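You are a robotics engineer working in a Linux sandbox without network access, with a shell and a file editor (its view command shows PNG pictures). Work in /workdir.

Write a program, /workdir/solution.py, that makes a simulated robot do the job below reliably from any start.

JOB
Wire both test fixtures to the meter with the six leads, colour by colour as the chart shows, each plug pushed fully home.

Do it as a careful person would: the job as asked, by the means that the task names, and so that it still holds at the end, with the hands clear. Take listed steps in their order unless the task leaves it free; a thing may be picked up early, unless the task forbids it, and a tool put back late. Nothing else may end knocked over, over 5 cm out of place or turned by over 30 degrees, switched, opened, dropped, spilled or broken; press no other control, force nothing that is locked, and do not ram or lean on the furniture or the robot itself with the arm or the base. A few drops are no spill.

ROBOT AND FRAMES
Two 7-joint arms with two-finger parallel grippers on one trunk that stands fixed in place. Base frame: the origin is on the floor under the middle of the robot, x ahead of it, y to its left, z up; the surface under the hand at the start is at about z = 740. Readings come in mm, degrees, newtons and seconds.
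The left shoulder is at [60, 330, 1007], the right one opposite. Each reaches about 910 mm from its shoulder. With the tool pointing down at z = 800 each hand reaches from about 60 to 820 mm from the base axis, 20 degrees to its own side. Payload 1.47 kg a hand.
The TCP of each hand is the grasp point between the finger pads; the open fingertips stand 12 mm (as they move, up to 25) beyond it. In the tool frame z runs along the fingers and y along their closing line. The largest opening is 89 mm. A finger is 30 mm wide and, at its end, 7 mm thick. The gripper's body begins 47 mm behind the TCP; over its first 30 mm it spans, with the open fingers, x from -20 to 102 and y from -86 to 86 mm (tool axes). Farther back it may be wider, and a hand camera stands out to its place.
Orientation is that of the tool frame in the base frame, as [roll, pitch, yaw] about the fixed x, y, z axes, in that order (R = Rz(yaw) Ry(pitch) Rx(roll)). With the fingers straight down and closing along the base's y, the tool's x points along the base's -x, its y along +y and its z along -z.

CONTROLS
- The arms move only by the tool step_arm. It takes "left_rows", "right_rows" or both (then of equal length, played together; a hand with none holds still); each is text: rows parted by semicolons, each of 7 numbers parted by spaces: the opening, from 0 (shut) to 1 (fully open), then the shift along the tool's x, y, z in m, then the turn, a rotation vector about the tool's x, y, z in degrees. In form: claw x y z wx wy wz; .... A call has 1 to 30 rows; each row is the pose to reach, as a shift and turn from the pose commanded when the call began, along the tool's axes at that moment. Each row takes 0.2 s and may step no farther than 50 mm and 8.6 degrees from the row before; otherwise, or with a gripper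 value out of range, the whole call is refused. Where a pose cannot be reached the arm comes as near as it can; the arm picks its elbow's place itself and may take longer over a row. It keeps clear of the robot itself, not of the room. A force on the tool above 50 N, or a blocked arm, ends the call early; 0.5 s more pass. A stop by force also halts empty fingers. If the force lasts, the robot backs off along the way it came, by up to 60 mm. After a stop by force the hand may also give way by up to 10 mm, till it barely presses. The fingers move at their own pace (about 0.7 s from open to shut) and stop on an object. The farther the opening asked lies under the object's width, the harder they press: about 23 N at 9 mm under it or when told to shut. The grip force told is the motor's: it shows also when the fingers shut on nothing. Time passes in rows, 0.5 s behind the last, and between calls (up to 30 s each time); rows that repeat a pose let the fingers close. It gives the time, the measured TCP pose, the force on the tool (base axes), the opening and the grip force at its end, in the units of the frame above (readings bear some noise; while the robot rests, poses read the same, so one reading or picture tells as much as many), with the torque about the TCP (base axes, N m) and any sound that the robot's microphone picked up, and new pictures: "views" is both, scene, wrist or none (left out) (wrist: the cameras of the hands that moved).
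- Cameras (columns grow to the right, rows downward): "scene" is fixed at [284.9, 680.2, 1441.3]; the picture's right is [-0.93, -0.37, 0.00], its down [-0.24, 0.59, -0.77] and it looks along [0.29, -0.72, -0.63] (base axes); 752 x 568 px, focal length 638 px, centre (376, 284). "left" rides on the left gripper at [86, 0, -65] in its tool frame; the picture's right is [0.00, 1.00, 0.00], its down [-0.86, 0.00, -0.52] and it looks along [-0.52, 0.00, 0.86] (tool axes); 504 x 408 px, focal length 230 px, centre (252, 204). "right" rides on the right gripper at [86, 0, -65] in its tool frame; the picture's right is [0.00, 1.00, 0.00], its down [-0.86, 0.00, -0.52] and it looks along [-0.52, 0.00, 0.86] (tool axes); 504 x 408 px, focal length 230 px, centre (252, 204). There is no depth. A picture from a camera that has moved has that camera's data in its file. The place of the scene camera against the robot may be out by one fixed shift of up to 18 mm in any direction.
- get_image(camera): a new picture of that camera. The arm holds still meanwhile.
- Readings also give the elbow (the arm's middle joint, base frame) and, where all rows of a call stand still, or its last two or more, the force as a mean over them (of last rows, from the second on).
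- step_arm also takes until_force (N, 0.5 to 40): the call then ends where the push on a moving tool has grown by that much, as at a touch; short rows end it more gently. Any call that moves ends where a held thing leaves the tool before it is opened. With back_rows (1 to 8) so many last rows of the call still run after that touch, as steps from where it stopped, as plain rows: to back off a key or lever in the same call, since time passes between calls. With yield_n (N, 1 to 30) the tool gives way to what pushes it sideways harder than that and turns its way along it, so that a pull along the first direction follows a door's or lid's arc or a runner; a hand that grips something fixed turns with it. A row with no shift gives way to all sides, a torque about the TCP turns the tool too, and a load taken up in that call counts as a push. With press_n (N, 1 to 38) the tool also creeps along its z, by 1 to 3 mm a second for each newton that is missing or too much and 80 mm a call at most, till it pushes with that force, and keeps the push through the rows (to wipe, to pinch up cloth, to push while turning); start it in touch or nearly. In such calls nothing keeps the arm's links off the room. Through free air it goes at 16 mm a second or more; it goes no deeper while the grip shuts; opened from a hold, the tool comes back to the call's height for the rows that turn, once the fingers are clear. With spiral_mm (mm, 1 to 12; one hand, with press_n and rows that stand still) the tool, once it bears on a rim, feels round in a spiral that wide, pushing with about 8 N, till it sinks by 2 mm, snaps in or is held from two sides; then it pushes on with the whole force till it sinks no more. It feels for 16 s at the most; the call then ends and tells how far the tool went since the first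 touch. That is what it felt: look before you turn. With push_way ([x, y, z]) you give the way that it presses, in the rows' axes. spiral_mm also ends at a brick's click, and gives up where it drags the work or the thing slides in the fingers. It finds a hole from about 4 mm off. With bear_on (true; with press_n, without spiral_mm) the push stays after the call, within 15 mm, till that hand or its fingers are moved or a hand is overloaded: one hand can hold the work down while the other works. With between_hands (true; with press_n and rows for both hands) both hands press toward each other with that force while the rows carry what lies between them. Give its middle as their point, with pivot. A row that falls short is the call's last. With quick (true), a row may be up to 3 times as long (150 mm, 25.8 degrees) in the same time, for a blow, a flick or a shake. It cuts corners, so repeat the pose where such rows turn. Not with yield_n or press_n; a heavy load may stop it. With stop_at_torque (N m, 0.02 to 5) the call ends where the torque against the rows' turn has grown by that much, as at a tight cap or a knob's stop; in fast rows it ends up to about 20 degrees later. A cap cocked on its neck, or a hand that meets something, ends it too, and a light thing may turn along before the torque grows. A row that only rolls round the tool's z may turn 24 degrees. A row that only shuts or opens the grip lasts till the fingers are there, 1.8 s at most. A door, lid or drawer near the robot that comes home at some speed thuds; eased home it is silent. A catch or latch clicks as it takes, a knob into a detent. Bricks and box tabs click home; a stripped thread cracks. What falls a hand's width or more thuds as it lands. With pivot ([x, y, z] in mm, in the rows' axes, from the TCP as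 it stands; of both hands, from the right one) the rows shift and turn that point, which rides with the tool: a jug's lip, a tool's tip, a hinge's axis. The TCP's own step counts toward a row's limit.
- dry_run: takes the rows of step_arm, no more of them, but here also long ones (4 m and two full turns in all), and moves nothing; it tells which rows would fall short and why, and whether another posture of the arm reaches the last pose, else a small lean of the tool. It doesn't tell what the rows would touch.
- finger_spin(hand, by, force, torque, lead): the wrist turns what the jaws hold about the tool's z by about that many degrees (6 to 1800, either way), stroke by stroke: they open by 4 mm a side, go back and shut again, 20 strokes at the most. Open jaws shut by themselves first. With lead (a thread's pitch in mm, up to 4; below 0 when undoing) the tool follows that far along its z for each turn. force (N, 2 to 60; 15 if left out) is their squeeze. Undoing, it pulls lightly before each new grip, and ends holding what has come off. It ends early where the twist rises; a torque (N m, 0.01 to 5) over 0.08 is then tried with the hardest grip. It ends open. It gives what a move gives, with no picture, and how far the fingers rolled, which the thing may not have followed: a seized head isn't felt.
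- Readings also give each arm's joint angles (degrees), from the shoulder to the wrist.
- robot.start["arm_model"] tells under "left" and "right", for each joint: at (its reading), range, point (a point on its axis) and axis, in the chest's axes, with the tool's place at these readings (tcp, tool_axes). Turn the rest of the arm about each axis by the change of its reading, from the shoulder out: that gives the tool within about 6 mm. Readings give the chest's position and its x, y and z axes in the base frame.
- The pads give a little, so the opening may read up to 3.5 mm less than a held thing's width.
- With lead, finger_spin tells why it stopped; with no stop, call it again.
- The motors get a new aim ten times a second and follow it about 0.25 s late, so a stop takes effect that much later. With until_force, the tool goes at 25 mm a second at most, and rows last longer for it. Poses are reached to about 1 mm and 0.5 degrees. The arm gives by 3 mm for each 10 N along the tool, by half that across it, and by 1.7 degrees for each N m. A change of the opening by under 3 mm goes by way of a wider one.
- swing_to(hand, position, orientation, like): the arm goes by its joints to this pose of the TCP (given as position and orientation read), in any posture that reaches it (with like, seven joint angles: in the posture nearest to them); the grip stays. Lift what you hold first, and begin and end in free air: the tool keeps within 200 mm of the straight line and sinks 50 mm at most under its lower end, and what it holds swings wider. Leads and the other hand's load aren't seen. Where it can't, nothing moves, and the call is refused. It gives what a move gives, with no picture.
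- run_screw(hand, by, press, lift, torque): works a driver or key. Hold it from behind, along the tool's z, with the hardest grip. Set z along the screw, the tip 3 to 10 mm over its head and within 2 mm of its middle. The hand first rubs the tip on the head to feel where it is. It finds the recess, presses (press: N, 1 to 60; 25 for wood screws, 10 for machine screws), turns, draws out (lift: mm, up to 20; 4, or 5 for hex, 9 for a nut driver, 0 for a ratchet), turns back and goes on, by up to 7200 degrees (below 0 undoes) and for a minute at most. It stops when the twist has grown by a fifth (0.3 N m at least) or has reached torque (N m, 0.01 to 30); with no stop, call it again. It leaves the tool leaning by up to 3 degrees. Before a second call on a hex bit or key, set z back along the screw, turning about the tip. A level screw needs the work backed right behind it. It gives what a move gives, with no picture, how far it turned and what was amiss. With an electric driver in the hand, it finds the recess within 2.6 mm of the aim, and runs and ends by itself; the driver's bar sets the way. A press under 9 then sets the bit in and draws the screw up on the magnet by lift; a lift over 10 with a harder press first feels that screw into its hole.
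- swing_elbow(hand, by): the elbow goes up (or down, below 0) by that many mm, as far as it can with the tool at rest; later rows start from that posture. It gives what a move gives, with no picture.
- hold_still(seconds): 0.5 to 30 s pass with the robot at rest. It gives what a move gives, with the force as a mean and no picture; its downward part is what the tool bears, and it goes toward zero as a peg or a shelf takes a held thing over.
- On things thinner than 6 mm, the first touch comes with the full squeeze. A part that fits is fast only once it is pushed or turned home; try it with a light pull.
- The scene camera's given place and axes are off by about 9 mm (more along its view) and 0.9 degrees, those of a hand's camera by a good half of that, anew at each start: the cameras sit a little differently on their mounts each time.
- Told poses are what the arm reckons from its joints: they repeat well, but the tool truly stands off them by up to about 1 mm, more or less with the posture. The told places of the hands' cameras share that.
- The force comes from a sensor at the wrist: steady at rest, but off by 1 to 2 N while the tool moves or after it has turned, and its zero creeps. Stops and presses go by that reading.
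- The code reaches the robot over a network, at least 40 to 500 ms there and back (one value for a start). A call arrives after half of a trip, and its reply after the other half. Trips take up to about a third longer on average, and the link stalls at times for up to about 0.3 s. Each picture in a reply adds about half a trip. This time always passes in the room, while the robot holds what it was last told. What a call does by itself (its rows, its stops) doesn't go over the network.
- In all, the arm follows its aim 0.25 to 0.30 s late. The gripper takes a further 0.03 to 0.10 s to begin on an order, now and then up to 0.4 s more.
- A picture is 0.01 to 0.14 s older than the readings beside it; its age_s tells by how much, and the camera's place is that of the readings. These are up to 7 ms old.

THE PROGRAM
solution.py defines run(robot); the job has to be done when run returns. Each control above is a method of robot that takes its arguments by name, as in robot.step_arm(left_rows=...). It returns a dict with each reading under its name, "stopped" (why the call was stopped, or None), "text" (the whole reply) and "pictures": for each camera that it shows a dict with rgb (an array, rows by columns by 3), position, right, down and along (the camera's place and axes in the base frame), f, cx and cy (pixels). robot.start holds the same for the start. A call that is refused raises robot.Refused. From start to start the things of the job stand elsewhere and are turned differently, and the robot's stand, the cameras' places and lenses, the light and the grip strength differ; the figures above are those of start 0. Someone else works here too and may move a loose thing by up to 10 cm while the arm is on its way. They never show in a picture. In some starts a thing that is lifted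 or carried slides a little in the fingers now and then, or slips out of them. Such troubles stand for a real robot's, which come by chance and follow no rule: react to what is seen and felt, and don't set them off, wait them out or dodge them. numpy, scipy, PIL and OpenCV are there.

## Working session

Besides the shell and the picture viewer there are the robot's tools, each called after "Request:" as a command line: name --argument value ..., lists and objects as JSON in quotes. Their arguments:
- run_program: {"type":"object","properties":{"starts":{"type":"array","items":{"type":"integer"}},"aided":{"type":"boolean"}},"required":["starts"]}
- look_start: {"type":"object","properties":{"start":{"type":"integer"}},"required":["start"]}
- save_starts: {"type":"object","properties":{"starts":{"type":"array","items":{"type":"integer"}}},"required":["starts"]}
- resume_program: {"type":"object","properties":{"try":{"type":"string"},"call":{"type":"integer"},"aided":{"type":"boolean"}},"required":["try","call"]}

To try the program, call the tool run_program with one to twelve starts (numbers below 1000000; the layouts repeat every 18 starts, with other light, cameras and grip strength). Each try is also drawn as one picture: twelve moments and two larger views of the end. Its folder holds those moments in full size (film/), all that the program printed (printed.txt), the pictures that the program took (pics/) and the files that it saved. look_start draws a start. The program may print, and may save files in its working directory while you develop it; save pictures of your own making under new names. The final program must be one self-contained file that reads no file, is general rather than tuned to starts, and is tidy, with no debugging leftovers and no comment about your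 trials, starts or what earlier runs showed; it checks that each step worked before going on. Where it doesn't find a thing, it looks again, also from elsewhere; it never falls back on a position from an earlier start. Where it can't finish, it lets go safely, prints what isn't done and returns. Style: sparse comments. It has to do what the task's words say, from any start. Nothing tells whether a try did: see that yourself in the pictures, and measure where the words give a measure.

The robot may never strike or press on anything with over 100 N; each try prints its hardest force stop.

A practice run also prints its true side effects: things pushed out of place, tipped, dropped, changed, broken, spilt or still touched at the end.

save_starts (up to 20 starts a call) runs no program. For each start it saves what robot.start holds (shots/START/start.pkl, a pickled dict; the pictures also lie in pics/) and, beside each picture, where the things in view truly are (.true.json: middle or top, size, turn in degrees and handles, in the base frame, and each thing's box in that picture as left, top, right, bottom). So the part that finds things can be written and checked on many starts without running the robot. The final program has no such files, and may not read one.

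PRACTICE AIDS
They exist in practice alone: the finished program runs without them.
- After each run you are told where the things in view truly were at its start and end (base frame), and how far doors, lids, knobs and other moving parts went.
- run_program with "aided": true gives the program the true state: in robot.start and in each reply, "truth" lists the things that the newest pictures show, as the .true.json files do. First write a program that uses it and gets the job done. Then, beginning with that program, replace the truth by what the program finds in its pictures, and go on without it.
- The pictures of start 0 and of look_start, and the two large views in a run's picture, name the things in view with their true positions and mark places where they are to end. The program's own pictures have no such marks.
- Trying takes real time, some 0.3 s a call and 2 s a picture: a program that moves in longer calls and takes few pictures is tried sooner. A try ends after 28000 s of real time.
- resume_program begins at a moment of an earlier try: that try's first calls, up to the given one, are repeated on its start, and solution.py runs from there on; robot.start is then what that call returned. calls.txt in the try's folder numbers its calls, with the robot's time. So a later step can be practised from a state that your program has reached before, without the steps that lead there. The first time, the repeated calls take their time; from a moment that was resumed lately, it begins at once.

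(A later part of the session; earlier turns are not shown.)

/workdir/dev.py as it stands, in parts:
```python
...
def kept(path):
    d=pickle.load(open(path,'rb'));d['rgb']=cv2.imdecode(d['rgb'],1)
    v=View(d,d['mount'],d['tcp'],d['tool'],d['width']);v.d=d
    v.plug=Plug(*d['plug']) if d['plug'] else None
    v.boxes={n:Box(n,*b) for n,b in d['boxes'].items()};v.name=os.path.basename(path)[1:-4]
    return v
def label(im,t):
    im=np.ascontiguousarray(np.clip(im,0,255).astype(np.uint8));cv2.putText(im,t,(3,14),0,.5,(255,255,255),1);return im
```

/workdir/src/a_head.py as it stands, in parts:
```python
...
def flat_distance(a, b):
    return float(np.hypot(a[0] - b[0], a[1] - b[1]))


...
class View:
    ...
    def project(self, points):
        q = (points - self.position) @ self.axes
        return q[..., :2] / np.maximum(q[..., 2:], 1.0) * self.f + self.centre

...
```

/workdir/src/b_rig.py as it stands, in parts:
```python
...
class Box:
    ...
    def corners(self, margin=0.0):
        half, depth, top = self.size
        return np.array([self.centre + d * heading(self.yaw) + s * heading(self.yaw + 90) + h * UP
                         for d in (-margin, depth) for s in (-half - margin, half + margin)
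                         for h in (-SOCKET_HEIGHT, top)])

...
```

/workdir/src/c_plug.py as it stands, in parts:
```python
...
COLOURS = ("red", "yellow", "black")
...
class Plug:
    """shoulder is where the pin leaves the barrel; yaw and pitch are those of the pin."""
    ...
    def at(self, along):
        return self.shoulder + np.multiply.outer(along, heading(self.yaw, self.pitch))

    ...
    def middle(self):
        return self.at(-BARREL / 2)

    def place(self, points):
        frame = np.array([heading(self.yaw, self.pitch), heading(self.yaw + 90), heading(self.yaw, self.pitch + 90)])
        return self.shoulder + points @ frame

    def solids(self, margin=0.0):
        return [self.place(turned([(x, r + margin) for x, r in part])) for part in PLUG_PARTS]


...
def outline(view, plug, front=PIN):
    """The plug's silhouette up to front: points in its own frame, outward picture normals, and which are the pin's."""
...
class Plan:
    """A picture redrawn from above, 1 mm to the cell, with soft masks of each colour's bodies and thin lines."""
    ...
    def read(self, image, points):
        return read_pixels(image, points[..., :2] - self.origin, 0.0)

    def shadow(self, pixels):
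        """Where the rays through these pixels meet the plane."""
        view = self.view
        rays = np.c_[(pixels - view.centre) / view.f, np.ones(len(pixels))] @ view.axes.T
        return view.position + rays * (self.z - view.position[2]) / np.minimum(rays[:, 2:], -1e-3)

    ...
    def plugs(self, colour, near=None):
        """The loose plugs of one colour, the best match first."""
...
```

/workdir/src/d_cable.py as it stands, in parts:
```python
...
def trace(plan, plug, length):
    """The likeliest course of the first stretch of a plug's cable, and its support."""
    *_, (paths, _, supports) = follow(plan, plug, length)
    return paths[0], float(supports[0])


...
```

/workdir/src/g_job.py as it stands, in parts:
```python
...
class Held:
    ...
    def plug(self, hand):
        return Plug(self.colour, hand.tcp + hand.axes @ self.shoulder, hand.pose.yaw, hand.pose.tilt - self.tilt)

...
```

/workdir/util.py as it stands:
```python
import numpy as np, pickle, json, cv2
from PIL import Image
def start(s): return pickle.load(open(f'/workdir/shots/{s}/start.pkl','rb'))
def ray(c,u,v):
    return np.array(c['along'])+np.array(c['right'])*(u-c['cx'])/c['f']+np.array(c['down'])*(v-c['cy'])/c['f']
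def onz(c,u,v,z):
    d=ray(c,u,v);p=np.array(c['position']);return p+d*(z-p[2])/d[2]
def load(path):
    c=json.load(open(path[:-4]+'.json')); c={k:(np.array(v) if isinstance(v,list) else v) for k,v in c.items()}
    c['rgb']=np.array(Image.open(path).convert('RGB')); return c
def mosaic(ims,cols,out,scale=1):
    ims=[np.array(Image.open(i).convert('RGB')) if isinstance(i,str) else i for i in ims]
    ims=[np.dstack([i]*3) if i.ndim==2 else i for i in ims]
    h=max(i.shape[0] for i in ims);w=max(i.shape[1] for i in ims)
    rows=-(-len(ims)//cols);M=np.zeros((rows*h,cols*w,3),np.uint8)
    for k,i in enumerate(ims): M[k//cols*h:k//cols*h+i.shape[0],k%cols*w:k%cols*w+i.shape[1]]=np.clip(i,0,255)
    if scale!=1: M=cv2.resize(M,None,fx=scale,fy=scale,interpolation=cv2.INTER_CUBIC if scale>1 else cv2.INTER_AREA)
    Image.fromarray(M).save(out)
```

```bash
cd /workdir && cat src/g_job.py src/z_debug.py build.sh dev.py
```

```text
# ---------------------------------------------------------------- the job

HOVER_HEIGHT, CARRY_HEIGHT, OVER_CASES = 55.0, 60.0, 150.0
STANDOFF = 14.0
# Camera places for finding the leads: before the meter, toward the side in work, over the table.
VIEWPOINTS = ((245, 185, 320), (230, 60, 290), (230, 310, 290), (300, 150, 340), (150, 330, 320), (245, -90, 320))


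@dataclass
class Held:
    """A plug in the fingers: its shoulder in the tool frame, and the tool's tilt at which it lies level."""
    colour: str
    shoulder: np.ndarray
    tilt: float

    @staticmethod
    def of(plug, hand):
        return Held(plug.colour, (plug.shoulder - hand.tcp) @ hand.axes, hand.pose.tilt - plug.pitch)

    def plug(self, hand):
        return Plug(self.colour, hand.tcp + hand.axes @ self.shoulder, hand.pose.yaw, hand.pose.tilt - self.tilt)

    def pose(self, tip, yaw):
        axes = tool_axes(yaw, self.tilt)
        return Pose(tip - PIN * heading(yaw) + axes @ (FINGER_REACH * UP - self.shoulder), yaw, self.tilt)


def own_axes(plug):
    """Forward, sideways, up and pitch, as fit_outline takes them."""
    return np.array([[*heading(plug.yaw), 0, 0], [*heading(plug.yaw + 90), 0, 0], [0, 0, 1, 0, 0], [0, 0, 0, 0, 1]])


class Job:
    def __init__(self, robot):
        self.failures = (Setback, robot.Refused)
        self.hands = {"A": Hand(robot, "left"), "B": Hand(robot, "right")}
        self.bench = Bench(self.hands)
        self.active = None
        self.taken_from = None
        self.mates = {}
        self.missed = []

    def travel(self, hand, goal, opening=None):
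        start = hand.pose
        near = self.bench.clearance(np.linspace(start.nip, goal.nip, 20))
        z = hand.table + (OVER_CASES if near < 100 else CARRY_HEIGHT + 10)
        if start.nip[2] < hand.table + HOVER_HEIGHT - 10:
            hand.move(start.at_height(hand.table + CARRY_HEIGHT), step=20)
        via = [pose.at_height(z) for pose in (hand.pose, goal) if pose.nip[2] < z - 2]
        hand.move(*via, goal, opening=opening, step=45, settle=1)

    def park(self, hand):
        self.travel(hand, Pose(np.array([330.0, hand.sign * 400.0, hand.table + 290]), hand.sign * 30.0, 0.0))

    def use(self, hand):
        if self.active is not hand:
            for other in self.hands.values():
                if other is not hand:
                    self.park(other)
        self.active = hand

    def survey(self, name):
        hand = self.hands[name]
        self.use(hand)
        z = ROUGH_TABLE_Z + SOCKET_HEIGHT
        known = self.bench.boxes
        middle = known["meter"].centre[1] if known else -60.0
        self.travel(hand, camera_pose(np.array([280.0, middle + hand.sign * 130, z + 180]), 0.0, 30.0), FULL_OPEN)
        view = hand.look()
        meter, score = find_panel(view, "meter", np.array([650, middle, z]), 150, 220, np.arange(-12, 13, 4))
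        ahead, left = heading(meter.yaw), heading(meter.yaw + 90)
        known.setdefault("meter", meter)
        self.travel(hand, camera_pose(meter.centre + hand.sign * 190 * left - 250 * ahead + 120 * UP, meter.yaw, 32.0))
        views = [view, hand.look()]
        fixture, fscore = find_panel(views[1], name, meter.centre + hand.sign * 275 * left, 70, 70, meter.yaw + np.arange(-36, 37, 6))
        LOG("panels %.2f %.2f" % (score, fscore))  # DEBUG
        boxes = {"meter": meter, name: fixture}
        known[name] = fixture

        def fit(search):
            sightings = [(v, n, find_rings(v.remount(hand.mount), b, search)) for v in views for n, b in boxes.items()]
            hand.mount, fitted, miss = adjust([s for s in sightings if s[2]], boxes, hand.mount)
            boxes.update(fitted)
            LOG("  fit", [len(s[2]) for s in sightings], hand.mount, [np.r_[b.centre, b.yaw] for b in boxes.values()], "%.2f" % miss)  # DEBUG

        fit(12)
        half = boxes["meter"].centre + hand.sign * 2 * PITCH * left
        for target, yaw, tilt in ((half, meter.yaw - hand.sign * 25, 25), (half, meter.yaw + hand.sign * 10, 6),
                                  (boxes[name].centre, boxes[name].yaw + hand.sign * 30, 25),
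                                  (boxes[name].centre, boxes[name].yaw, 6)):
            back, high = (190, 110) if tilt > 10 else (150, 145)
            hand.move(camera_pose(target - back * heading(yaw) + high * UP, yaw, tilt), settle=1)
            views.append(hand.look())
        fit(7)
        hand.boxes = boxes
        hand.table = boxes["meter"].centre[2] - SOCKET_HEIGHT
        known.update(boxes)
        for k, v in enumerate(views): KEEP("survey%d" % k, v, hand)  # DEBUG

    def overview(self, side, before, aside, height):
        hand, meter = self.hands[side], self.bench.boxes["meter"]
        self.use(hand)
        position = at_height(meter.centre - before * heading(meter.yaw) + hand.sign * aside * heading(meter.yaw + 90),
                             hand.table + height)
        yaw = hand.sign * max(0.0, hand.sign * yaw_of(position + [86, 0, 0] - hand.shoulder) - 15)
        pose = camera_pose(position, yaw, -8.0)
        for _ in range(30):
            if not hand.can_take(pose):
                pose = pose.toward(Pose(at_height(hand.shoulder + [400, 0, 0], pose.nip[2]), 0.0, 0.0), 0.04)
        self.travel(hand, pose, FULL_OPEN)
        plan = self.bench.plan(hand, 380)
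        KEEP("over", plan.view, hand, extra=[(p.colour, p.shoulder, p.yaw) for p in self.bench.seated()])  # DEBUG
        return plan

    def loose_ends(self, side, colour, plan):
        """The loose plugs of the lead that belongs to this side, as far as the plan shows them."""
        plugs = [p for p in plan.plugs(colour) if p.score + trace(plan, p, 100)[1] > 1.3]
        LOG("  seen", " ".join("%s(%.0f,%.0f,%.0f|%.2f)" % (p.colour[0], *p.middle[:2], p.yaw, p.score) for p in plugs))  # DEBUG
        filled = [s for s in self.bench.pair(side, colour) if s.filled]
        if not filled or not plugs:
            count = sum(not s.filled for s in self.bench.sockets if s.colour == colour)
            return sorted(plugs[:count], key=lambda p: -self.hands[side].sign * p.middle[1])[:2]
        support = links(plan, self.bench.seat(filled[0]), plugs)
        LOG("  links", np.round(support * 100))  # DEBUG
        if (side, colour) in self.mates:
            support += [0.15 * ramp(flat_distance(p.middle, self.mates[side, colour].middle), 60, 20) for p in plugs]
        if sum(not s.filled for s in self.bench.sockets if s.colour == colour) == 1:
            support += [p.score for p in plugs]
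        return [plugs[support.argmax()]] if support.max() > 0.68 else []

    def find_leads(self, side):
        """For each colour still to be wired here, the plan that shows its lead best and the loose plugs."""
        wanted = {c: sum(not s.filled for s in self.bench.pair(side, c)) for c in self.bench.open_colours(side)}
        found = {}
        for viewpoint in VIEWPOINTS:
            plan = self.overview(side, *viewpoint)
            for colour in list(wanted):
                plugs = self.loose_ends(side, colour, plan)
                if plugs:
                    found[colour] = plan, plugs
                if len(plugs) == wanted[colour]:
                    del wanted[colour]
            if not wanted:
                break
        return found

    def close_in(self, hand, pose, plug):
        """Hovers over the pose and finds the plug anew."""
        self.use(hand)
        self.travel(hand, pose.at_height(hand.table + HOVER_HEIGHT), PLUG_OPENING)
        plan = self.bench.plan(hand, 190)
        near = plan.plugs(plug.colour, plug.middle)
        KEEP("hover", plan.view, hand, near[0] if near else plug, [(p.colour, p.shoulder, p.yaw) for p in self.bench.seated()])  # DEBUG
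        if not near:
            raise Setback("the plug is no longer there")
        plug = fit_outline(plan.view, near[0], np.eye(5)[[0, 1, 3]], [3, 3, 8], 2.0)
        CHECK("hover", plug)  # DEBUG
        return plug, Room(plan, plug, 100)

    def grasp(self, hand, pose, opening):
        """Sets the fingers down on the table and shuts them; tells how far over the table they were stopped."""
        hand.move(pose.shifted(50 * UP), pose.shifted(17 * UP), opening=opening, step=17)
        if not hand.feel(pose.shifted(-5 * UP), force=4):
            raise Setback("the table was not felt")
        height = hand.pose.nip[2] - pose.nip[2]
        if height > 5.5:
            raise Setback("the fingers came down on something")
        hand.move(hand.pose.shifted(0.8 * UP))
        self.taken_from = hand.pose
        hand.set_opening(0)
        LOG("    touch at %.1f width %.1f" % (height, hand.width))  # DEBUG
        return height

    def pick(self, hand, plug, pose):
        self.grasp(hand, pose, PLUG_OPENING)
        if not hand.holds_plug:
            raise Setback("the fingers did not close on the plug alone")
        view = hand.look()
        side = heading(hand.pose.yaw + 90)
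        plug = Plug(plug.colour, plug.shoulder - (plug.shoulder - hand.pose.nip) @ side * side, hand.pose.yaw)
        plug = fit_outline(view, plug, own_axes(plug)[:2], [2, 2], 2.5)
        KEEP("grip", view, hand, plug)  # DEBUG
        CHECK("grip", plug)  # DEBUG
        return Held.of(plug, hand)

    def carry(self, hand, goal):
        """Takes the held plug to the goal, low over the table and along the front of the cases."""
        z = hand.table + CARRY_HEIGHT
        back = -heading(self.bench.boxes["meter"].yaw)

        def in_front(pose):
            while self.bench.clearance(pose.nip) < 75:
                pose = pose.shifted(5 * back)
            return pose

        start, end = hand.pose.at_height(z), goal.at_height(z)
        lane = [in_front(start.toward(end, share)) for share in (0.0, 0.25, 0.5, 0.75, 1.0)]
        hand.move(start, *lane, end, goal, step=22, settle=1)

    def set_down(self, hand, pose):
        hand.feel(pose.shifted(0.5 * UP), force=4, step=5)
        hand.set_opening(hand.width + 8)
        self.taken_from = None
        hand.move(hand.pose.at_height(hand.table + HOVER_HEIGHT), step=20)

    def shift(self, hand, plug, socket, room, wide_room):
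        """Draws a plug that can't be taken as it lies to a better place."""
        holds = list(self.bench.holds(hand, plug, room.cable))
        if not holds:
            raise Setback("the lead is out of reach")
        gaps = [min(room.around(pose.nip, pose.yaw, opening), 4.0) - abs(pose.yaw - hand.pose.yaw) / 30
                - flat_distance(pose.nip, plug.middle) / 30 for pose, opening in holds]
        hold, opening = holds[int(np.argmax(gaps))]
        goal = self.bench.free_spot(wide_room, plug, socket, hand, hold)
        LOG("    shift: hold %.0f behind, room %.1f, by" % (flat_distance(hold.nip, plug.shoulder), room.around(hold.nip, hold.yaw, opening)), goal.nip - hold.nip, "yaw %.0f turn %.0f" % (hold.yaw, goal.yaw - hold.yaw))  # DEBUG
        self.grasp(hand, hold, opening)
        KEEP("hold", hand.look(), hand)  # DEBUG
        lift = (22 if room_for(room, plug) > 0 else 4) * UP
        hand.move(hold.shifted(lift), step=11)
        hand.feel(goal.shifted(lift), force=5, step=5)
        KEEP("drawn", hand.look(), hand)  # DEBUG
        self.set_down(hand, hand.pose.at_height(self.taken_from.nip[2]))

    def sight(self, hand, held, socket, hole, touched):
        """One look along the plug: where it now sits in the fingers, and where the hole is."""
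        if not hand.holds_plug:
            raise Setback("the plug slipped out")
        view, plug = hand.look(), held.plug(hand)
        KEEP("near", view, hand, plug, (hole, socket.box, socket.index))  # DEBUG
        CHECK("carried", plug)  # DEBUG
        axes = own_axes(plug)
        seen = fit_outline(view, plug, axes[:2], [3, 1], 2.5)
        slide = (seen.shoulder - plug.shoulder) @ axes[:2, :3].T
        LOG("    slide", slide, "score %.2f width %.1f" % (seen.score, hand.width))  # DEBUG
        if touched:
            seen = fit_outline(view, plug, axes, [0.5, 1, 2, 6], 3.0)
        elif abs(slide[0]) > 1.2:
            seen = fit_outline(view, plug, axes, [2, 1, 1.5, 5], 4.0)
        else:
            seen = Plug(plug.colour, plug.shoulder + slide[1] * axes[1, :3], plug.yaw, plug.pitch, seen.score)
        CHECK("sighted", seen)  # DEBUG
        found = find_hole(view, hole, self.bench.seat(socket, hand).yaw, socket.box == "meter" and held.colour == "black")
        return Held.of(seen, hand), hole if found is None else found

    def insert(self, hand, held, socket):
        seat = self.bench.seat(socket, hand)
        hole, yaw, ahead = seat.shoulder, seat.yaw, heading(seat.yaw)
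        self.carry(hand, held.pose(hole - STANDOFF * ahead, yaw))
        for attempt, rise in enumerate((0.0, 0.0, 1.6, -1.6)):
            held, hole = self.sight(hand, held, socket, hole, attempt > 0)
            if not 2 < held.tilt < 28:
                break
            aim = hole + rise * UP
            hand.sounds = ""
            hand.move(held.pose(aim - 7 * ahead, yaw), step=4)
            hand.feel(held.pose(aim - 6 * ahead, yaw), held.pose(aim + 10 * ahead, yaw), force=5.5, step=2.5)
            plug = held.plug(hand)
            depth = (plug.at(PIN) - hole) @ ahead
            LOG("    probe", plug.at(PIN) - hole, hand.force, "tilt %.0f" % held.tilt, hole - seat.shoulder)  # DEBUG
            if depth > 6 and hand.holds_plug:
                return self.push_home(hand, socket, held)
            ray = plug.at(PIN) - hand.tcp - hand.axes @ [86.0, 0.0, -65.0]
            plug.shoulder = plug.shoulder + ray * (np.clip(depth, -0.3, 2.5) - depth) / (ray @ ahead)
            held = Held.of(plug, hand)
            hand.move(hand.pose.shifted(-(STANDOFF + 1) * ahead), step=6, settle=1)
        raise Setback("the pin did not find the hole")

    def push_home(self, hand, socket, held):
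        seat = self.bench.seat(socket, hand)
        ahead = heading(seat.yaw)
        hand.feel(hand.pose.shifted(22 * ahead), force=16)
        LOG("    push", held.plug(hand).at(PIN) - seat.shoulder, hand.force, hand.sounds)  # DEBUG
        if "snap" not in hand.sounds or (held.plug(hand).shoulder - seat.shoulder) @ ahead < -0.7:
            hand.feel(hand.pose.shifted(15 * ahead), force=24)
            LOG("    !push again", held.plug(hand).at(PIN) - seat.shoulder, hand.force, hand.sounds)  # DEBUG
        if "snap" not in hand.sounds:
            raise Setback("the plug did not snap in")
        CHECK("home", held.plug(hand))  # DEBUG
        socket.filled, self.taken_from = True, None
        hand.set_opening(PLUG_OPENING)
        hand.move(hand.pose.shifted(24 * UP), hand.pose.shifted(60 * UP - 25 * ahead), step=22)

    def connect(self, plan, plug, socket):
        """Takes a loose plug to its socket, or first to where it can be taken."""
        LOG("==", socket, plug.middle, plug.yaw)  # DEBUG
        wide_room = Room(plan, plug, 130)
        way = self.bench.way(plug, socket)
        if way:
            hand, pose = way
        else:
            holds = [(h, pose) for h in self.hands.values() for pose, _ in self.bench.holds(h, plug, wide_room.cable)]
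            if not holds:
                raise Setback("the lead is out of reach")
            hand, pose = min(holds, key=lambda hold: flat_distance(hold[1].nip, plug.middle) + abs(hold[1].yaw))
            pose = Pose(plug.middle, pose.yaw, max(pose.tilt, 8))
        plug, room = self.close_in(hand, pose, plug)
        pose = grip_pose(hand, plug, pose.tilt)
        LOG("    %s tilt %d room %.1f" % (hand.side, pose.tilt, room_for(room, plug)))  # DEBUG
        if way and self.bench.admits(hand, pose) and room_for(room, plug) > 0:
            self.insert(hand, self.pick(hand, plug, pose), socket)
        else:
            self.shift(hand, plug, socket, room, wide_room)

    def let_go(self):
        """Lays what the hand still holds back where it was taken from, and lifts the hand."""
        hand = self.active
        try:
            if self.taken_from and hand.holds_plug and hand.pose.nip[2] > hand.table + 15:
                hand.move(hand.pose.shifted(-25 * heading(hand.pose.yaw)), step=8)
                self.carry(hand, self.taken_from.shifted(15 * UP))
                self.set_down(hand, self.taken_from)
        except self.failures:
            pass
        if hand.opening == 0:
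            hand.set_opening(max(hand.width + 6, PLUG_OPENING))
        self.taken_from = None

    def wire(self, side):
        for _ in range(16):
            if not self.bench.open_colours(side):
                return
            plug = None
            try:
                leads = self.find_leads(side)
                if not leads:
                    return
                plug, socket = best_move([first_stage(self.bench, side, *lead) for lead in leads.values()],
                                         lambda p: 0.5 * sum(flat_distance(p.middle, m) < 15 for m in self.missed))
                plan, plugs = leads[plug.colour]
                self.mates.update({(side, p.colour): p for p in plugs if p is not plug})
                self.connect(plan, plug, socket)
            except self.failures as failure:
                LOG("    !SETBACK", failure)  # DEBUG
                KEEP("fail", self.active.look(), self.active)  # DEBUG
                self.missed += [plug.middle] if plug else []
                self.let_go()

    def inspect(self, side):
        hand = self.hands[side]
        self.use(hand)
        for name in ("meter", side):
            sockets = [s for s in self.bench.sockets if (s.side, s.box) == (side, name)]
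            seat = self.bench.seat(sockets[1])
            for yaw, back, high, tilt in ((0, 125, 150, 0), (hand.sign * 30, 150, 130, 10)):
                self.travel(hand, camera_pose(seat.shoulder - back * heading(seat.yaw + yaw) + high * UP, seat.yaw + yaw, tilt), FULL_OPEN)
                KEEP("check", hand.look(), hand, extra=[(p.colour, p.shoulder, p.yaw) for p in map(self.bench.seat, sockets)])  # DEBUG

    def run(self):
        self.survey("A")
        self.survey("B")
        for side in "BA":
            self.wire(side)
        for side in "AB":
            self.inspect(side)
            self.overview(side, *VIEWPOINTS[0])  # DEBUG
        self.park(self.active)
        print("not done:", [str(s) for s in self.bench.sockets if not s.filled])


def run(robot):
    robot = Spy(robot)  # DEBUG
    Job(robot).run()


import pickle, time
np.set_printoptions(precision=1, suppress=True, linewidth=200)
DBG = {"truth": None, "calls": 0, "clock": 0, "n": 0, "t0": time.time()}


class Spy:
    def __init__(self, robot):
        self._r = robot
        self.start, self.Refused = robot.start, robot.Refused
        DBG["truth"] = robot.start.get("truth")

    def __getattr__(self, name):
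        def call(**kw):
            r = getattr(self._r, name)(**kw)
            DBG["calls"] += 1
            DBG["clock"] = r.get("clock", DBG["clock"])
            if r.get("truth"): DBG["truth"] = r["truth"]
            if name == "step_arm":
                DBG["last"] = r
                heard = re.findall(r"heard: (.*)", r["text"])
                if heard and heard != ["snap"]: LOG("    !heard", heard)
            return r
        return call


def LOG(*a):
    with open("log.txt", "a") as f:
        print("[%d %.0f]" % (DBG["calls"], DBG["clock"]), " ".join(str(x) for x in a).replace("array", ""), file=f)


def MOVED(hand, goal, options):
    err = np.linalg.norm(hand.pose.nip - goal.nip)
    if (hand.stopped and "as much as was asked" not in hand.stopped) or (not options and (err > 3 or abs(hand.pose.yaw - goal.yaw) > 2)) or np.linalg.norm(hand.force) > 12:
        LOG("    !move", hand.side, goal.nip, "%.0f %.0f" % (goal.yaw, goal.tilt), "err %.1f %.1f" % (err, hand.pose.yaw - goal.yaw), hand.force, hand.stopped, DBG["last"][hand.side + "_joint angles"])


def KEEP(tag, view, hand, plug=None, extra=None):
    DBG["n"] += 1
    d = dict(rgb=cv2.imencode(".png", view.rgb.astype(np.uint8))[1], f=view.f, cx=view.centre[0] + .5, cy=view.centre[1] + .5, position=view.told_position,
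             right=view.told_axes[:, 0], down=view.told_axes[:, 1], along=view.told_axes[:, 2], mount=hand.mount, tcp=view.tcp, tool=view.tool,
             width=view.width, side=hand.side, table=hand.table, boxes={n: (b.centre, b.yaw) for n, b in hand.boxes.items()},
             plug=plug and (plug.colour, plug.shoulder, plug.yaw, plug.pitch), truth=DBG["truth"], extra=extra)
    pickle.dump(d, open("v%03d_%s.pkl" % (DBG["calls"], tag), "wb"))


def CHECK(tag, plug):
    c = plug.at(-9.5)
    T = [t for t in DBG["truth"] or [] if t["name"] == plug.colour + " plug" and np.linalg.norm(t["centre"] - c) < 25]
    s = ""
    if T:
        t = T[0]
        s = "| est-true %s yaw %.1f truetilt %s" % (c - t["centre"], (plug.yaw - t["yaw"]) % 180 - 90, t.get("tilt"))
    LOG("    %s %s yaw %.1f pitch %.1f score %.2f %s" % (tag, c, plug.yaw, plug.pitch, plug.score, s))
#!/bin/sh
# ./build.sh -> debug build;  ./build.sh final -> clean build
cd /workdir
if [ "$1" = final ]; then cat src/[a-y]_*.py | grep -v '# DEBUG$' > solution.py; else cat src/*.py > solution.py; fi
python3 -c "import solution" && wc -l solution.py
import glob,time,sys,os
from util import *
for f in sorted(glob.glob('/workdir/src/[a-g]_*.py')): exec(compile(open(f).read(),f,'exec'))
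LOG=print
np.set_printoptions(precision=1,suppress=True,linewidth=200)
CAM=np.array([[0,1,0],[-.857,0,-.515],[-.515,0,.857]]).T
def mkview(path,mount=np.zeros(6),width=89):
    c=load(path);R=np.array([c['right'],c['down'],c['along']]).T@CAM.T
    return View(c,mount,c['position']-R@[86,0,-65],R,width)
def draw(view,plugs,k=2):
    im=cv2.resize(view.rgb,None,fx=k,fy=k,interpolation=cv2.INTER_CUBIC).clip(0,255).astype(np.uint8)
    for p in plugs:
        for u in (view.project(p.place(outline(view,p)[0]))+.5)*k-.5: cv2.circle(im,tuple(map(int,u.round())),0 if k<3 else 1,(0,255,0),-1)
        cv2.putText(im,'%s%.2f'%(p.colour[0],p.score),tuple(map(int,view.project(p.at(35))*k)),0,.45,(255,255,255),1)
    return im
def kept(path):
    d=pickle.load(open(path,'rb'));d['rgb']=cv2.imdecode(d['rgb'],1)
    v=View(d,d['mount'],d['tcp'],d['tool'],d['width']);v.d=d
    v.plug=Plug(*d['plug']) if d['plug'] else None
    v.boxes={n:Box(n,*b) for n,b in d['boxes'].items()};v.name=os.path.basename(path)[1:-4]
    return v
def label(im,t):
    im=np.ascontiguousarray(np.clip(im,0,255).astype(np.uint8));cv2.putText(im,t,(3,14),0,.5,(255,255,255),1);return im
```

```bash
cd /workdir && cat reg.py top.py show.py util.py; ls runs; ls runs/008_start14 | head -20; cat runs/008_start14/log.txt | grep -E '==|!|shift|room' | head -80
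```

```text
from dev import *
# reg.py glob tag : detector against truth
def plan_of(v,boxes,reach):
    S=[Plug(*e) for e in v.d['extra'] or []]
    return Plan(v,v.d['table']+6.3,[b.corners(4) for b in boxes.values()]+[s for p in S for s in p.solids(2.5)[1:3]],reach),S
if __name__=='__main__':
  ims=[];good=[]
  for run in sorted(glob.glob('runs/'+sys.argv[1])):
    V=[kept(f) for f in sorted(glob.glob(run+f'/v*_{sys.argv[2]}.pkl'))];boxes={}
    for v in V: boxes.update(v.boxes)
    for v in V:
        hov=sys.argv[2]=='hover';P,S=plan_of(v,boxes,190 if hov else 380)
        L=P.plugs(v.plug.colour,v.tcp+24*v.tool[:,2])[:1] if hov else [p for c in COLOURS for p in P.plugs(c)]
        if hov and not L: print(run,v.name,'none')
        for p in L:
            sup=trace(P,p,100)[1]
            T=[t for t in v.d['truth'] if t['name']==p.colour+' plug' and t['centre'][2]<770 and np.linalg.norm(t['centre']-p.at(-9.5))<6]
            if T: good.append((p.score,sup))
            elif p.colour=='red' and p.middle[1]<boxes['meter'].centre[1] and p.score>.65: pass
            elif hov or p.score+sup>1.15:
                print(run[-7:],v.name,p.colour,'%.2f %.2f'%(p.score,sup),p.middle[:2]-v.position[:2])
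                c=(p.middle[:2]-P.origin).astype(int)+60;f=lambda im:np.swapaxes(np.pad(im,((60,60),(60,60),(0,0)))[c[0]-60:c[0]+60,c[1]-40:c[1]+40],0,1).swapaxes(0,1)
                g=lambda im:f(np.swapaxes(im,0,1))[::-1,::-1]
                ims.append(label(np.hstack([g(P.rgb),g(np.dstack([P.masks[k] for k in COLOURS])*255+(1-P.seen[...,None])*70)]),v.name[:3]+p.colour[0]))
  good=np.array(good);print(len(good),'true: score',np.percentile(good[:,0],[0,2,10,50])*100,'support',np.percentile(good[:,1],[0,2,10,50])*100,'sum',np.sort(good.sum(1))[:8]*100)
  if ims: mosaic(ims[:40],5,'tmp/a.png',1.7)
from dev import *
# top.py run:from-to[,run:from-to] pattern[,pattern] [cols] [scale] [half width]
ims=[];H=int(sys.argv[5]) if len(sys.argv)>5 else 220
for spec in sys.argv[1].split(','):
    run,rng=(spec.split(':')+['0-9999'])[:2];a,b=map(int,rng.split('-'))
    fs=sorted(f for p in sys.argv[2].split(',') for f in glob.glob(f'runs/{run}/v*_{p}*.pkl') if a<=int(os.path.basename(f)[1:].split('_')[0])<=b)
    for v in map(kept,fs):
        m=v.boxes['meter'].centre
        y,x=np.meshgrid(v.position[1]+np.arange(H,-H,-1.),m[0]+np.arange(50,-300,-1.))
        ims.append(label(v.sample(balanced(v),np.dstack([x,y,0*x+746]),0)*1.2,run.split('start')[1]+':'+v.name))
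mosaic(ims,int(sys.argv[3]) if len(sys.argv)>3 else 4,'tmp/a.png',float(sys.argv[4]) if len(sys.argv)>4 else .8)
from dev import *
# show.py run:from-to[,..] pattern[,pattern] [cols] [scale]   (pictures turned upright)
ims=[]
for spec in sys.argv[1].split(','):
    run,rng=(spec.split(':')+['0-9999'])[:2];a,b=map(int,rng.split('-'))
    fs=sorted(f for p in sys.argv[2].split(',') for f in glob.glob(f'runs/{run}/v*_{p}*.pkl') if a<=int(os.path.basename(f)[1:].split('_')[0])<=b)
    ims+=[label(v.rgb[::-1,::-1][50:360,92:-92]*1.2,run.split('start')[1]+':'+v.name) for v in map(kept,fs)]
mosaic(ims,int(sys.argv[3]) if len(sys.argv)>3 else 5,'tmp/a.png',float(sys.argv[4]) if len(sys.argv)>4 else 1)
import numpy as np, pickle, json, cv2
from PIL import Image
def start(s): return pickle.load(open(f'/workdir/shots/{s}/start.pkl','rb'))
def ray(c,u,v):
    return np.array(c['along'])+np.array(c['right'])*(u-c['cx'])/c['f']+np.array(c['down'])*(v-c['cy'])/c['f']
def onz(c,u,v,z):
    d=ray(c,u,v);p=np.array(c['position']);return p+d*(z-p[2])/d[2]
def load(path):
    c=json.load(open(path[:-4]+'.json')); c={k:(np.array(v) if isinstance(v,list) else v) for k,v in c.items()}
    c['rgb']=np.array(Image.open(path).convert('RGB')); return c
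def mosaic(ims,cols,out,scale=1):
    ims=[np.array(Image.open(i).convert('RGB')) if isinstance(i,str) else i for i in ims]
    ims=[np.dstack([i]*3) if i.ndim==2 else i for i in ims]
    h=max(i.shape[0] for i in ims);w=max(i.shape[1] for i in ims)
    rows=-(-len(ims)//cols);M=np.zeros((rows*h,cols*w,3),np.uint8)
    for k,i in enumerate(ims): M[k//cols*h:k//cols*h+i.shape[0],k%cols*w:k%cols*w+i.shape[1]]=np.clip(i,0,255)
    if scale!=1: M=cv2.resize(M,None,fx=scale,fy=scale,interpolation=cv2.INTER_CUBIC if scale>1 else cv2.INTER_AREA)
    Image.fromarray(M).save(out)
002_start9
003_start9
004_start9
005_start9
006_start0
006_start11
006_start13
006_start14
006_start17
006_start2
006_start5
006_start7
007_start9
008_start14
008_start5
008_start9
calls.txt
film
film.png
log.txt
pics
printed.txt
solution.py
v013_survey0.pkl
v013_survey1.pkl
v013_survey2.pkl
v013_survey3.pkl
v013_survey4.pkl
v013_survey5.pkl
v026_survey0.pkl
v026_survey1.pkl
v026_survey2.pkl
v026_survey3.pkl
v026_survey4.pkl
v026_survey5.pkl
v028_over.pkl
[28 39] == red plug at fixture B3 [ 641.  -214.   746.1] 25.0
[30 43]     right tilt 6 room 38.2
[44 63] == yellow plug at fixture B1 [611.  -90.  746.1] -20.0
[46 68]     right tilt 6 room 29.3
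[60 89] == black plug at meter B [ 518.  -178.   746.1] -10.0
[62 94]     right tilt 6 room -7.2
[62 94]     shift: hold 73 behind, room 8.1, by [-60.7  31.4   0. ] yaw -11 turn 16
[75 111] == yellow plug at meter B [602.  -32.  746.1] 45.0
[77 117]     right tilt 6 room 23.0
[91 138] == red plug at meter B [ 615.  -155.   746.1] 25.0
[93 142]     right tilt 6 room 33.3
[107 163] == black plug at meter B [ 458.  -132.   746.1] 0.0
[109 167]     right tilt 6 room 11.4
[123 188] == black plug at fixture B2 [ 564.  -159.   746.1] -15.0
[125 192]     right tilt 6 room 0.1
[138 213]     !move right [ 330.  -400.  1029.8] -30 0 err 3.1 -0.2 [ 0.   0.  -0.3] None [-20.6, -39.2, 4.5, 135.8, 2.8, 83.7, -167.2]
[140 216] == red plug at fixture A1 [565.  356.  746.1] 25.0
[142 220]     left tilt 6 room 31.7
[156 241] == black plug at meter A [599.   88.  746.1] 0.0
[158 244]     left tilt 6 room 34.5
[172 265] == yellow plug at meter A [619.  173.  746.1] -30.0
[174 269]     left tilt 6 room 40.9
[188 290] == red plug at meter A [610.  270.  746.1] 30.0
[190 294]     left tilt 6 room -6.0
[190 294]     shift: hold 111 behind, room 4.2, by [-12.1   7.4   0. ] yaw -32 turn 7
[203 310] == red plug at meter A [601.  259.  746.1] 25.0
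[205 313]     left tilt 6 room -6.5
[205 313]     shift: hold 58 behind, room 4.0, by [-11.2  16.2   0. ] yaw 19 turn 7
[212 322]     !move left [550.4 258.2 744.3] 27 2 err 13.1 -4.6 [-0.1 -0.1  0. ] stopped in row 3 (left hand): the held thing left the tool; the commanded pose is now the measured one [-40.3, 37.5, 52.1, 119.6, -46.0, 43.2, -116.8]
[218 328] == yellow plug at fixture A3 [651.  242.  746.1] -10.0
[220 332]     left tilt 6 room 24.7
[234 352] == red plug at meter A [646.  283.  746.1] 40.0
[236 356]     left tilt 18 room -7.3
[236 356]     shift: hold 38 behind, room 3.3, by [-17.7   4.7   0. ] yaw 36 turn 5
[238 361]     !SETBACK the fingers came down on something
[242 365] == red plug at meter A [655.  286.  746.1] 35.0
[244 370]     left tilt 8 room -6.8
[244 370]     shift: hold 122 behind, room -2.2, by [-14.5   2.3   0. ] yaw -14 turn 7
[257 385] == red plug at meter A [647.  282.  746.1] 35.0
[259 389]     left tilt 8 room -7.0
[259 389]     shift: hold 23 behind, room -7.0, by [-12.8  17.    0. ] yaw 35 turn 7
[261 392]     !SETBACK the fingers came down on something
[265 397] == black plug at fixture A2 [597.   22.  746.1] -5.0
[267 400]     left tilt 6 room 45.3
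[281 423] == red plug at meter A [650.  283.  746.1] 30.0
[283 426]     left tilt 8 room -7.0
[283 426]     shift: hold 28 behind, room -8.0, by [ -4.9 -43.2   0. ] yaw 34 turn -12
[285 430]     !SETBACK the fingers came down on something
[289 434] == red plug at meter A [656.  289.  746.1] 35.0
[291 438]     left tilt 8 room -6.6
[291 438]     shift: hold 68 behind, room -6.8, by [-24.5  17.9   0. ] yaw 29 turn 12
[293 442]     !SETBACK the fingers came down on something
[297 446] == red plug at meter A [657.  289.  746.1] 35.0
[299 450]     left tilt 8 room -6.8
[299 450]     shift: hold 63 behind, room -7.4, by [-25.2  18.9   0. ] yaw 31 turn 12
[306 459]     !move left [592.1 279.9 744.3] 43 2 err 26.5 -9.7 [1.2 0.5 1. ] stopped in row 3 (left hand): the held thing left the tool; the commanded pose is now the measured one [-33.2, 42.1, 45.5, 107.1, -42.8, 47.1, -111.3]
[312 465] == red plug at meter A [653.  290.  746.1] 40.0
[314 468]     left tilt 8 room -7.4
[314 468]     shift: hold 68 behind, room -6.8, by [-7.9 20.6  0. ] yaw 31 turn 8
[327 488] == red plug at meter A [651.  300.  746.1] 40.0
[329 492]     left tilt 18 room -4.0
[329 492]     shift: hold 23 behind, room -6.2, by [-17.7  15.6   0. ] yaw 38 turn 7
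[340 506]     !move left [627.3 308.3 794.8] 45 8 err 3.6 0.0 [-0.1 -0.2 -0.7] None [-37.2, 35.7, 46.7, 108.0, -43.4, 48.9, -102.1]
[342 509] == red plug at meter A [637.  309.  746.1] 55.0
[344 512]     left tilt 6 room -5.0
[344 512]     shift: hold 18 behind, room 7.1, by [-35.4  -3.7   0. ] yaw 54 turn 9
```

View /workdir/start0/pics/000_scene.png

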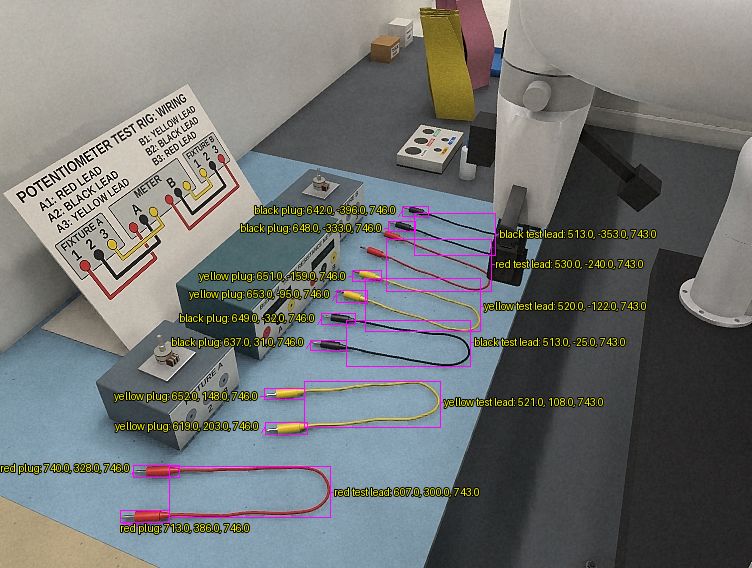

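```bash
cd /workdir && python3 top.py 008_start14:0-240 over 4 0.9 220
```

```text
(no output)
```

View /workdir/tmp/a.png

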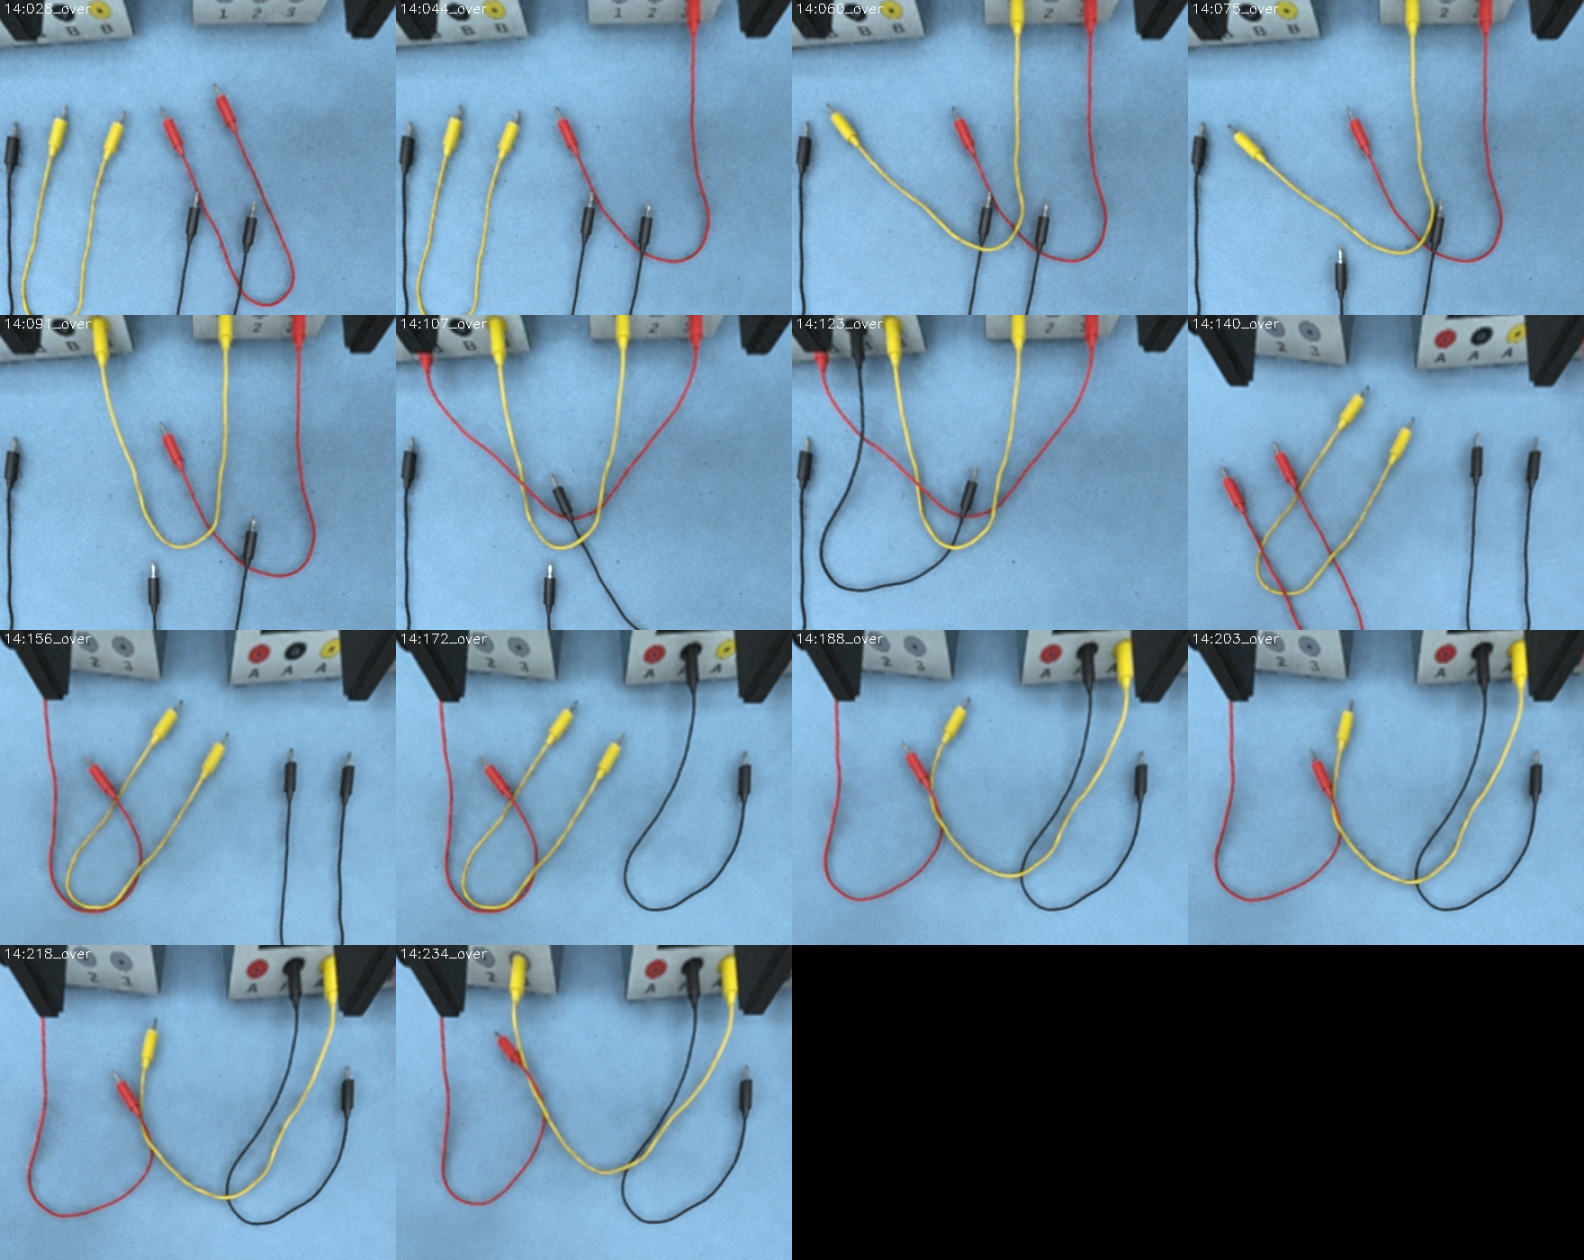

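```bash
cd /workdir && ls runs/*/v*_over.pkl | wc -l; ls runs/*/v*_hover.pkl | wc -l; for r in runs/00[6-8]*; do echo $r $(ls $r/v*_over.pkl 2>/dev/null| wc -l) $(ls $r/v*_hover.pkl 2>/dev/null| wc -l); done
cat > reg.py <<'EOF'
from dev import *
from multiprocessing import Pool
cv2.setNumThreads(1)
# reg.py glob tag [thr]: detector against truth
def plan_of(v,boxes,reach):
    try: S=[Plug(*e) for e in v.d['extra'] or []]
    except Exception: S=[]
    return Plan(v,v.d['table']+6.3,[b.corners(4) for b in boxes.values()]+[s for p in S for s in p.solids(2.5)[1:3]],reach),S
def crop(P,pt,text,plug=None):
    c=(pt[:2]-P.origin).astype(int)+60
    rgb=P.rgb.copy()
    if plug is not None:
        for q in P.shadow(P.view.project(plug.place(outline(P.view,plug)[0])))[::3]: cv2.circle(rgb,tuple(map(int,np.round(q[:2]-P.origin))),0,(0,255,0),-1)
    g=lambda im:np.pad(np.swapaxes(im,0,1),((60,60),(60,60),(0,0)))[c[0]-60:c[0]+60,c[1]-40:c[1]+40][::-1,::-1]
    return label(cv2.resize(np.hstack([g(rgb),g(np.dstack([P.masks[k] for k in COLOURS])*255+(1-P.seen[...,None])*70)]).astype(np.float32),None,fx=1.7,fy=1.7),text)
def one(a):
    run,f,boxes,hov=a;v=kept(f);P,S=plan_of(v,boxes,190 if hov else 380);tag=run.split('start')[1]+':'+v.name[:3]
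    L=P.plugs(v.plug.colour,v.tcp+24*v.tool[:,2])[:1] if hov else [p for c in COLOURS for p in P.plugs(c)]
    out=[];T=[t for t in v.d['truth'] or [] if t['name'].endswith(' plug') and t['centre'][2]<770];hit=set()
    for p in L:
        sup=trace(P,p,100)[1]
        k=[i for i,t in enumerate(T) if t['name']==p.colour+' plug' and np.linalg.norm(t['centre']-p.at(-9.5))<(3 if hov else 6)]
        hit|=set(k)
        kind='true' if k else 'red2' if p.colour=='red' and p.middle[1]<boxes['meter'].centre[1] and p.score>.65 else 'false'
        out.append((kind,p.score,sup,crop(P,p.middle,'%s %s %s %.2f %.2f'%(tag,kind,p.colour[0],p.score,sup),p)))
    for i,t in enumerate(T):
        c=np.array(t['centre'],float)
        if i in hit or (hov and (flat_distance(c,v.tcp)>22 or t['name']!=v.plug.colour+' plug')): continue
        if P.read(P.seen,c+np.array([[30,0,0],[-30,0,0],[0,15,0],[0,-15,0],[0,0,0.]])).min()>.9: out.append(('miss',0,0,crop(P,c,tag+' miss '+t['name'][0])))
    return out
if __name__=='__main__':
  jobs=[];hov=sys.argv[2]=='hover'
  for run in sorted(glob.glob('runs/'+sys.argv[1])):
    F=sorted(glob.glob(run+f'/v*_{sys.argv[2]}.pkl'));boxes={}
    for f in F: boxes.update(kept(f).boxes)
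    jobs+=[(run,f,boxes,hov) for f in F]
  R=[r for o in Pool(2).map(one,jobs) for r in o]
  good=sorted([r for r in R if r[0]=='true'],key=lambda r:r[1]);bad=sorted([r for r in R if r[0]=='false'],key=lambda r:-r[1]);miss=[r for r in R if r[0]=='miss']
  print(len(good),'true: score',np.percentile([g[1] for g in good],[0,2,5,10,50])*100,'support',np.percentile([g[2] for g in good],[0,2,10,50])*100)
  print(len(bad),'false',np.round([b[1]*100 for b in bad[:20]]),len(miss),'missed')
  ims=[r[3] for r in bad[:12]+miss[:6]+good[:6]]
  mosaic(ims,6,'tmp/a.png',1)
EOF
time python3 reg.py '00[78]*' over
```

```text
87
79
runs/006_start0 0 0
runs/006_start11 0 0
runs/006_start13 0 0
runs/006_start14 0 0
runs/006_start17 0 0
runs/006_start2 0 0
runs/006_start5 0 0
runs/006_start7 0 0
runs/007_start9 17 14
runs/008_start14 25 23
runs/008_start5 23 22
runs/008_start9 22 20
320 true: score [45.6 52.4 58.  66.7 87.8] support [43.8 44.2 69.8 93.6]
221 false [64. 63. 63. 63. 63. 62. 62. 62. 62. 62. 61. 61. 61. 61. 61. 61. 60. 60. 59. 59.] 12 missed
real	1m16.895s
user	2m22.825s
sys	0m0.460s
```

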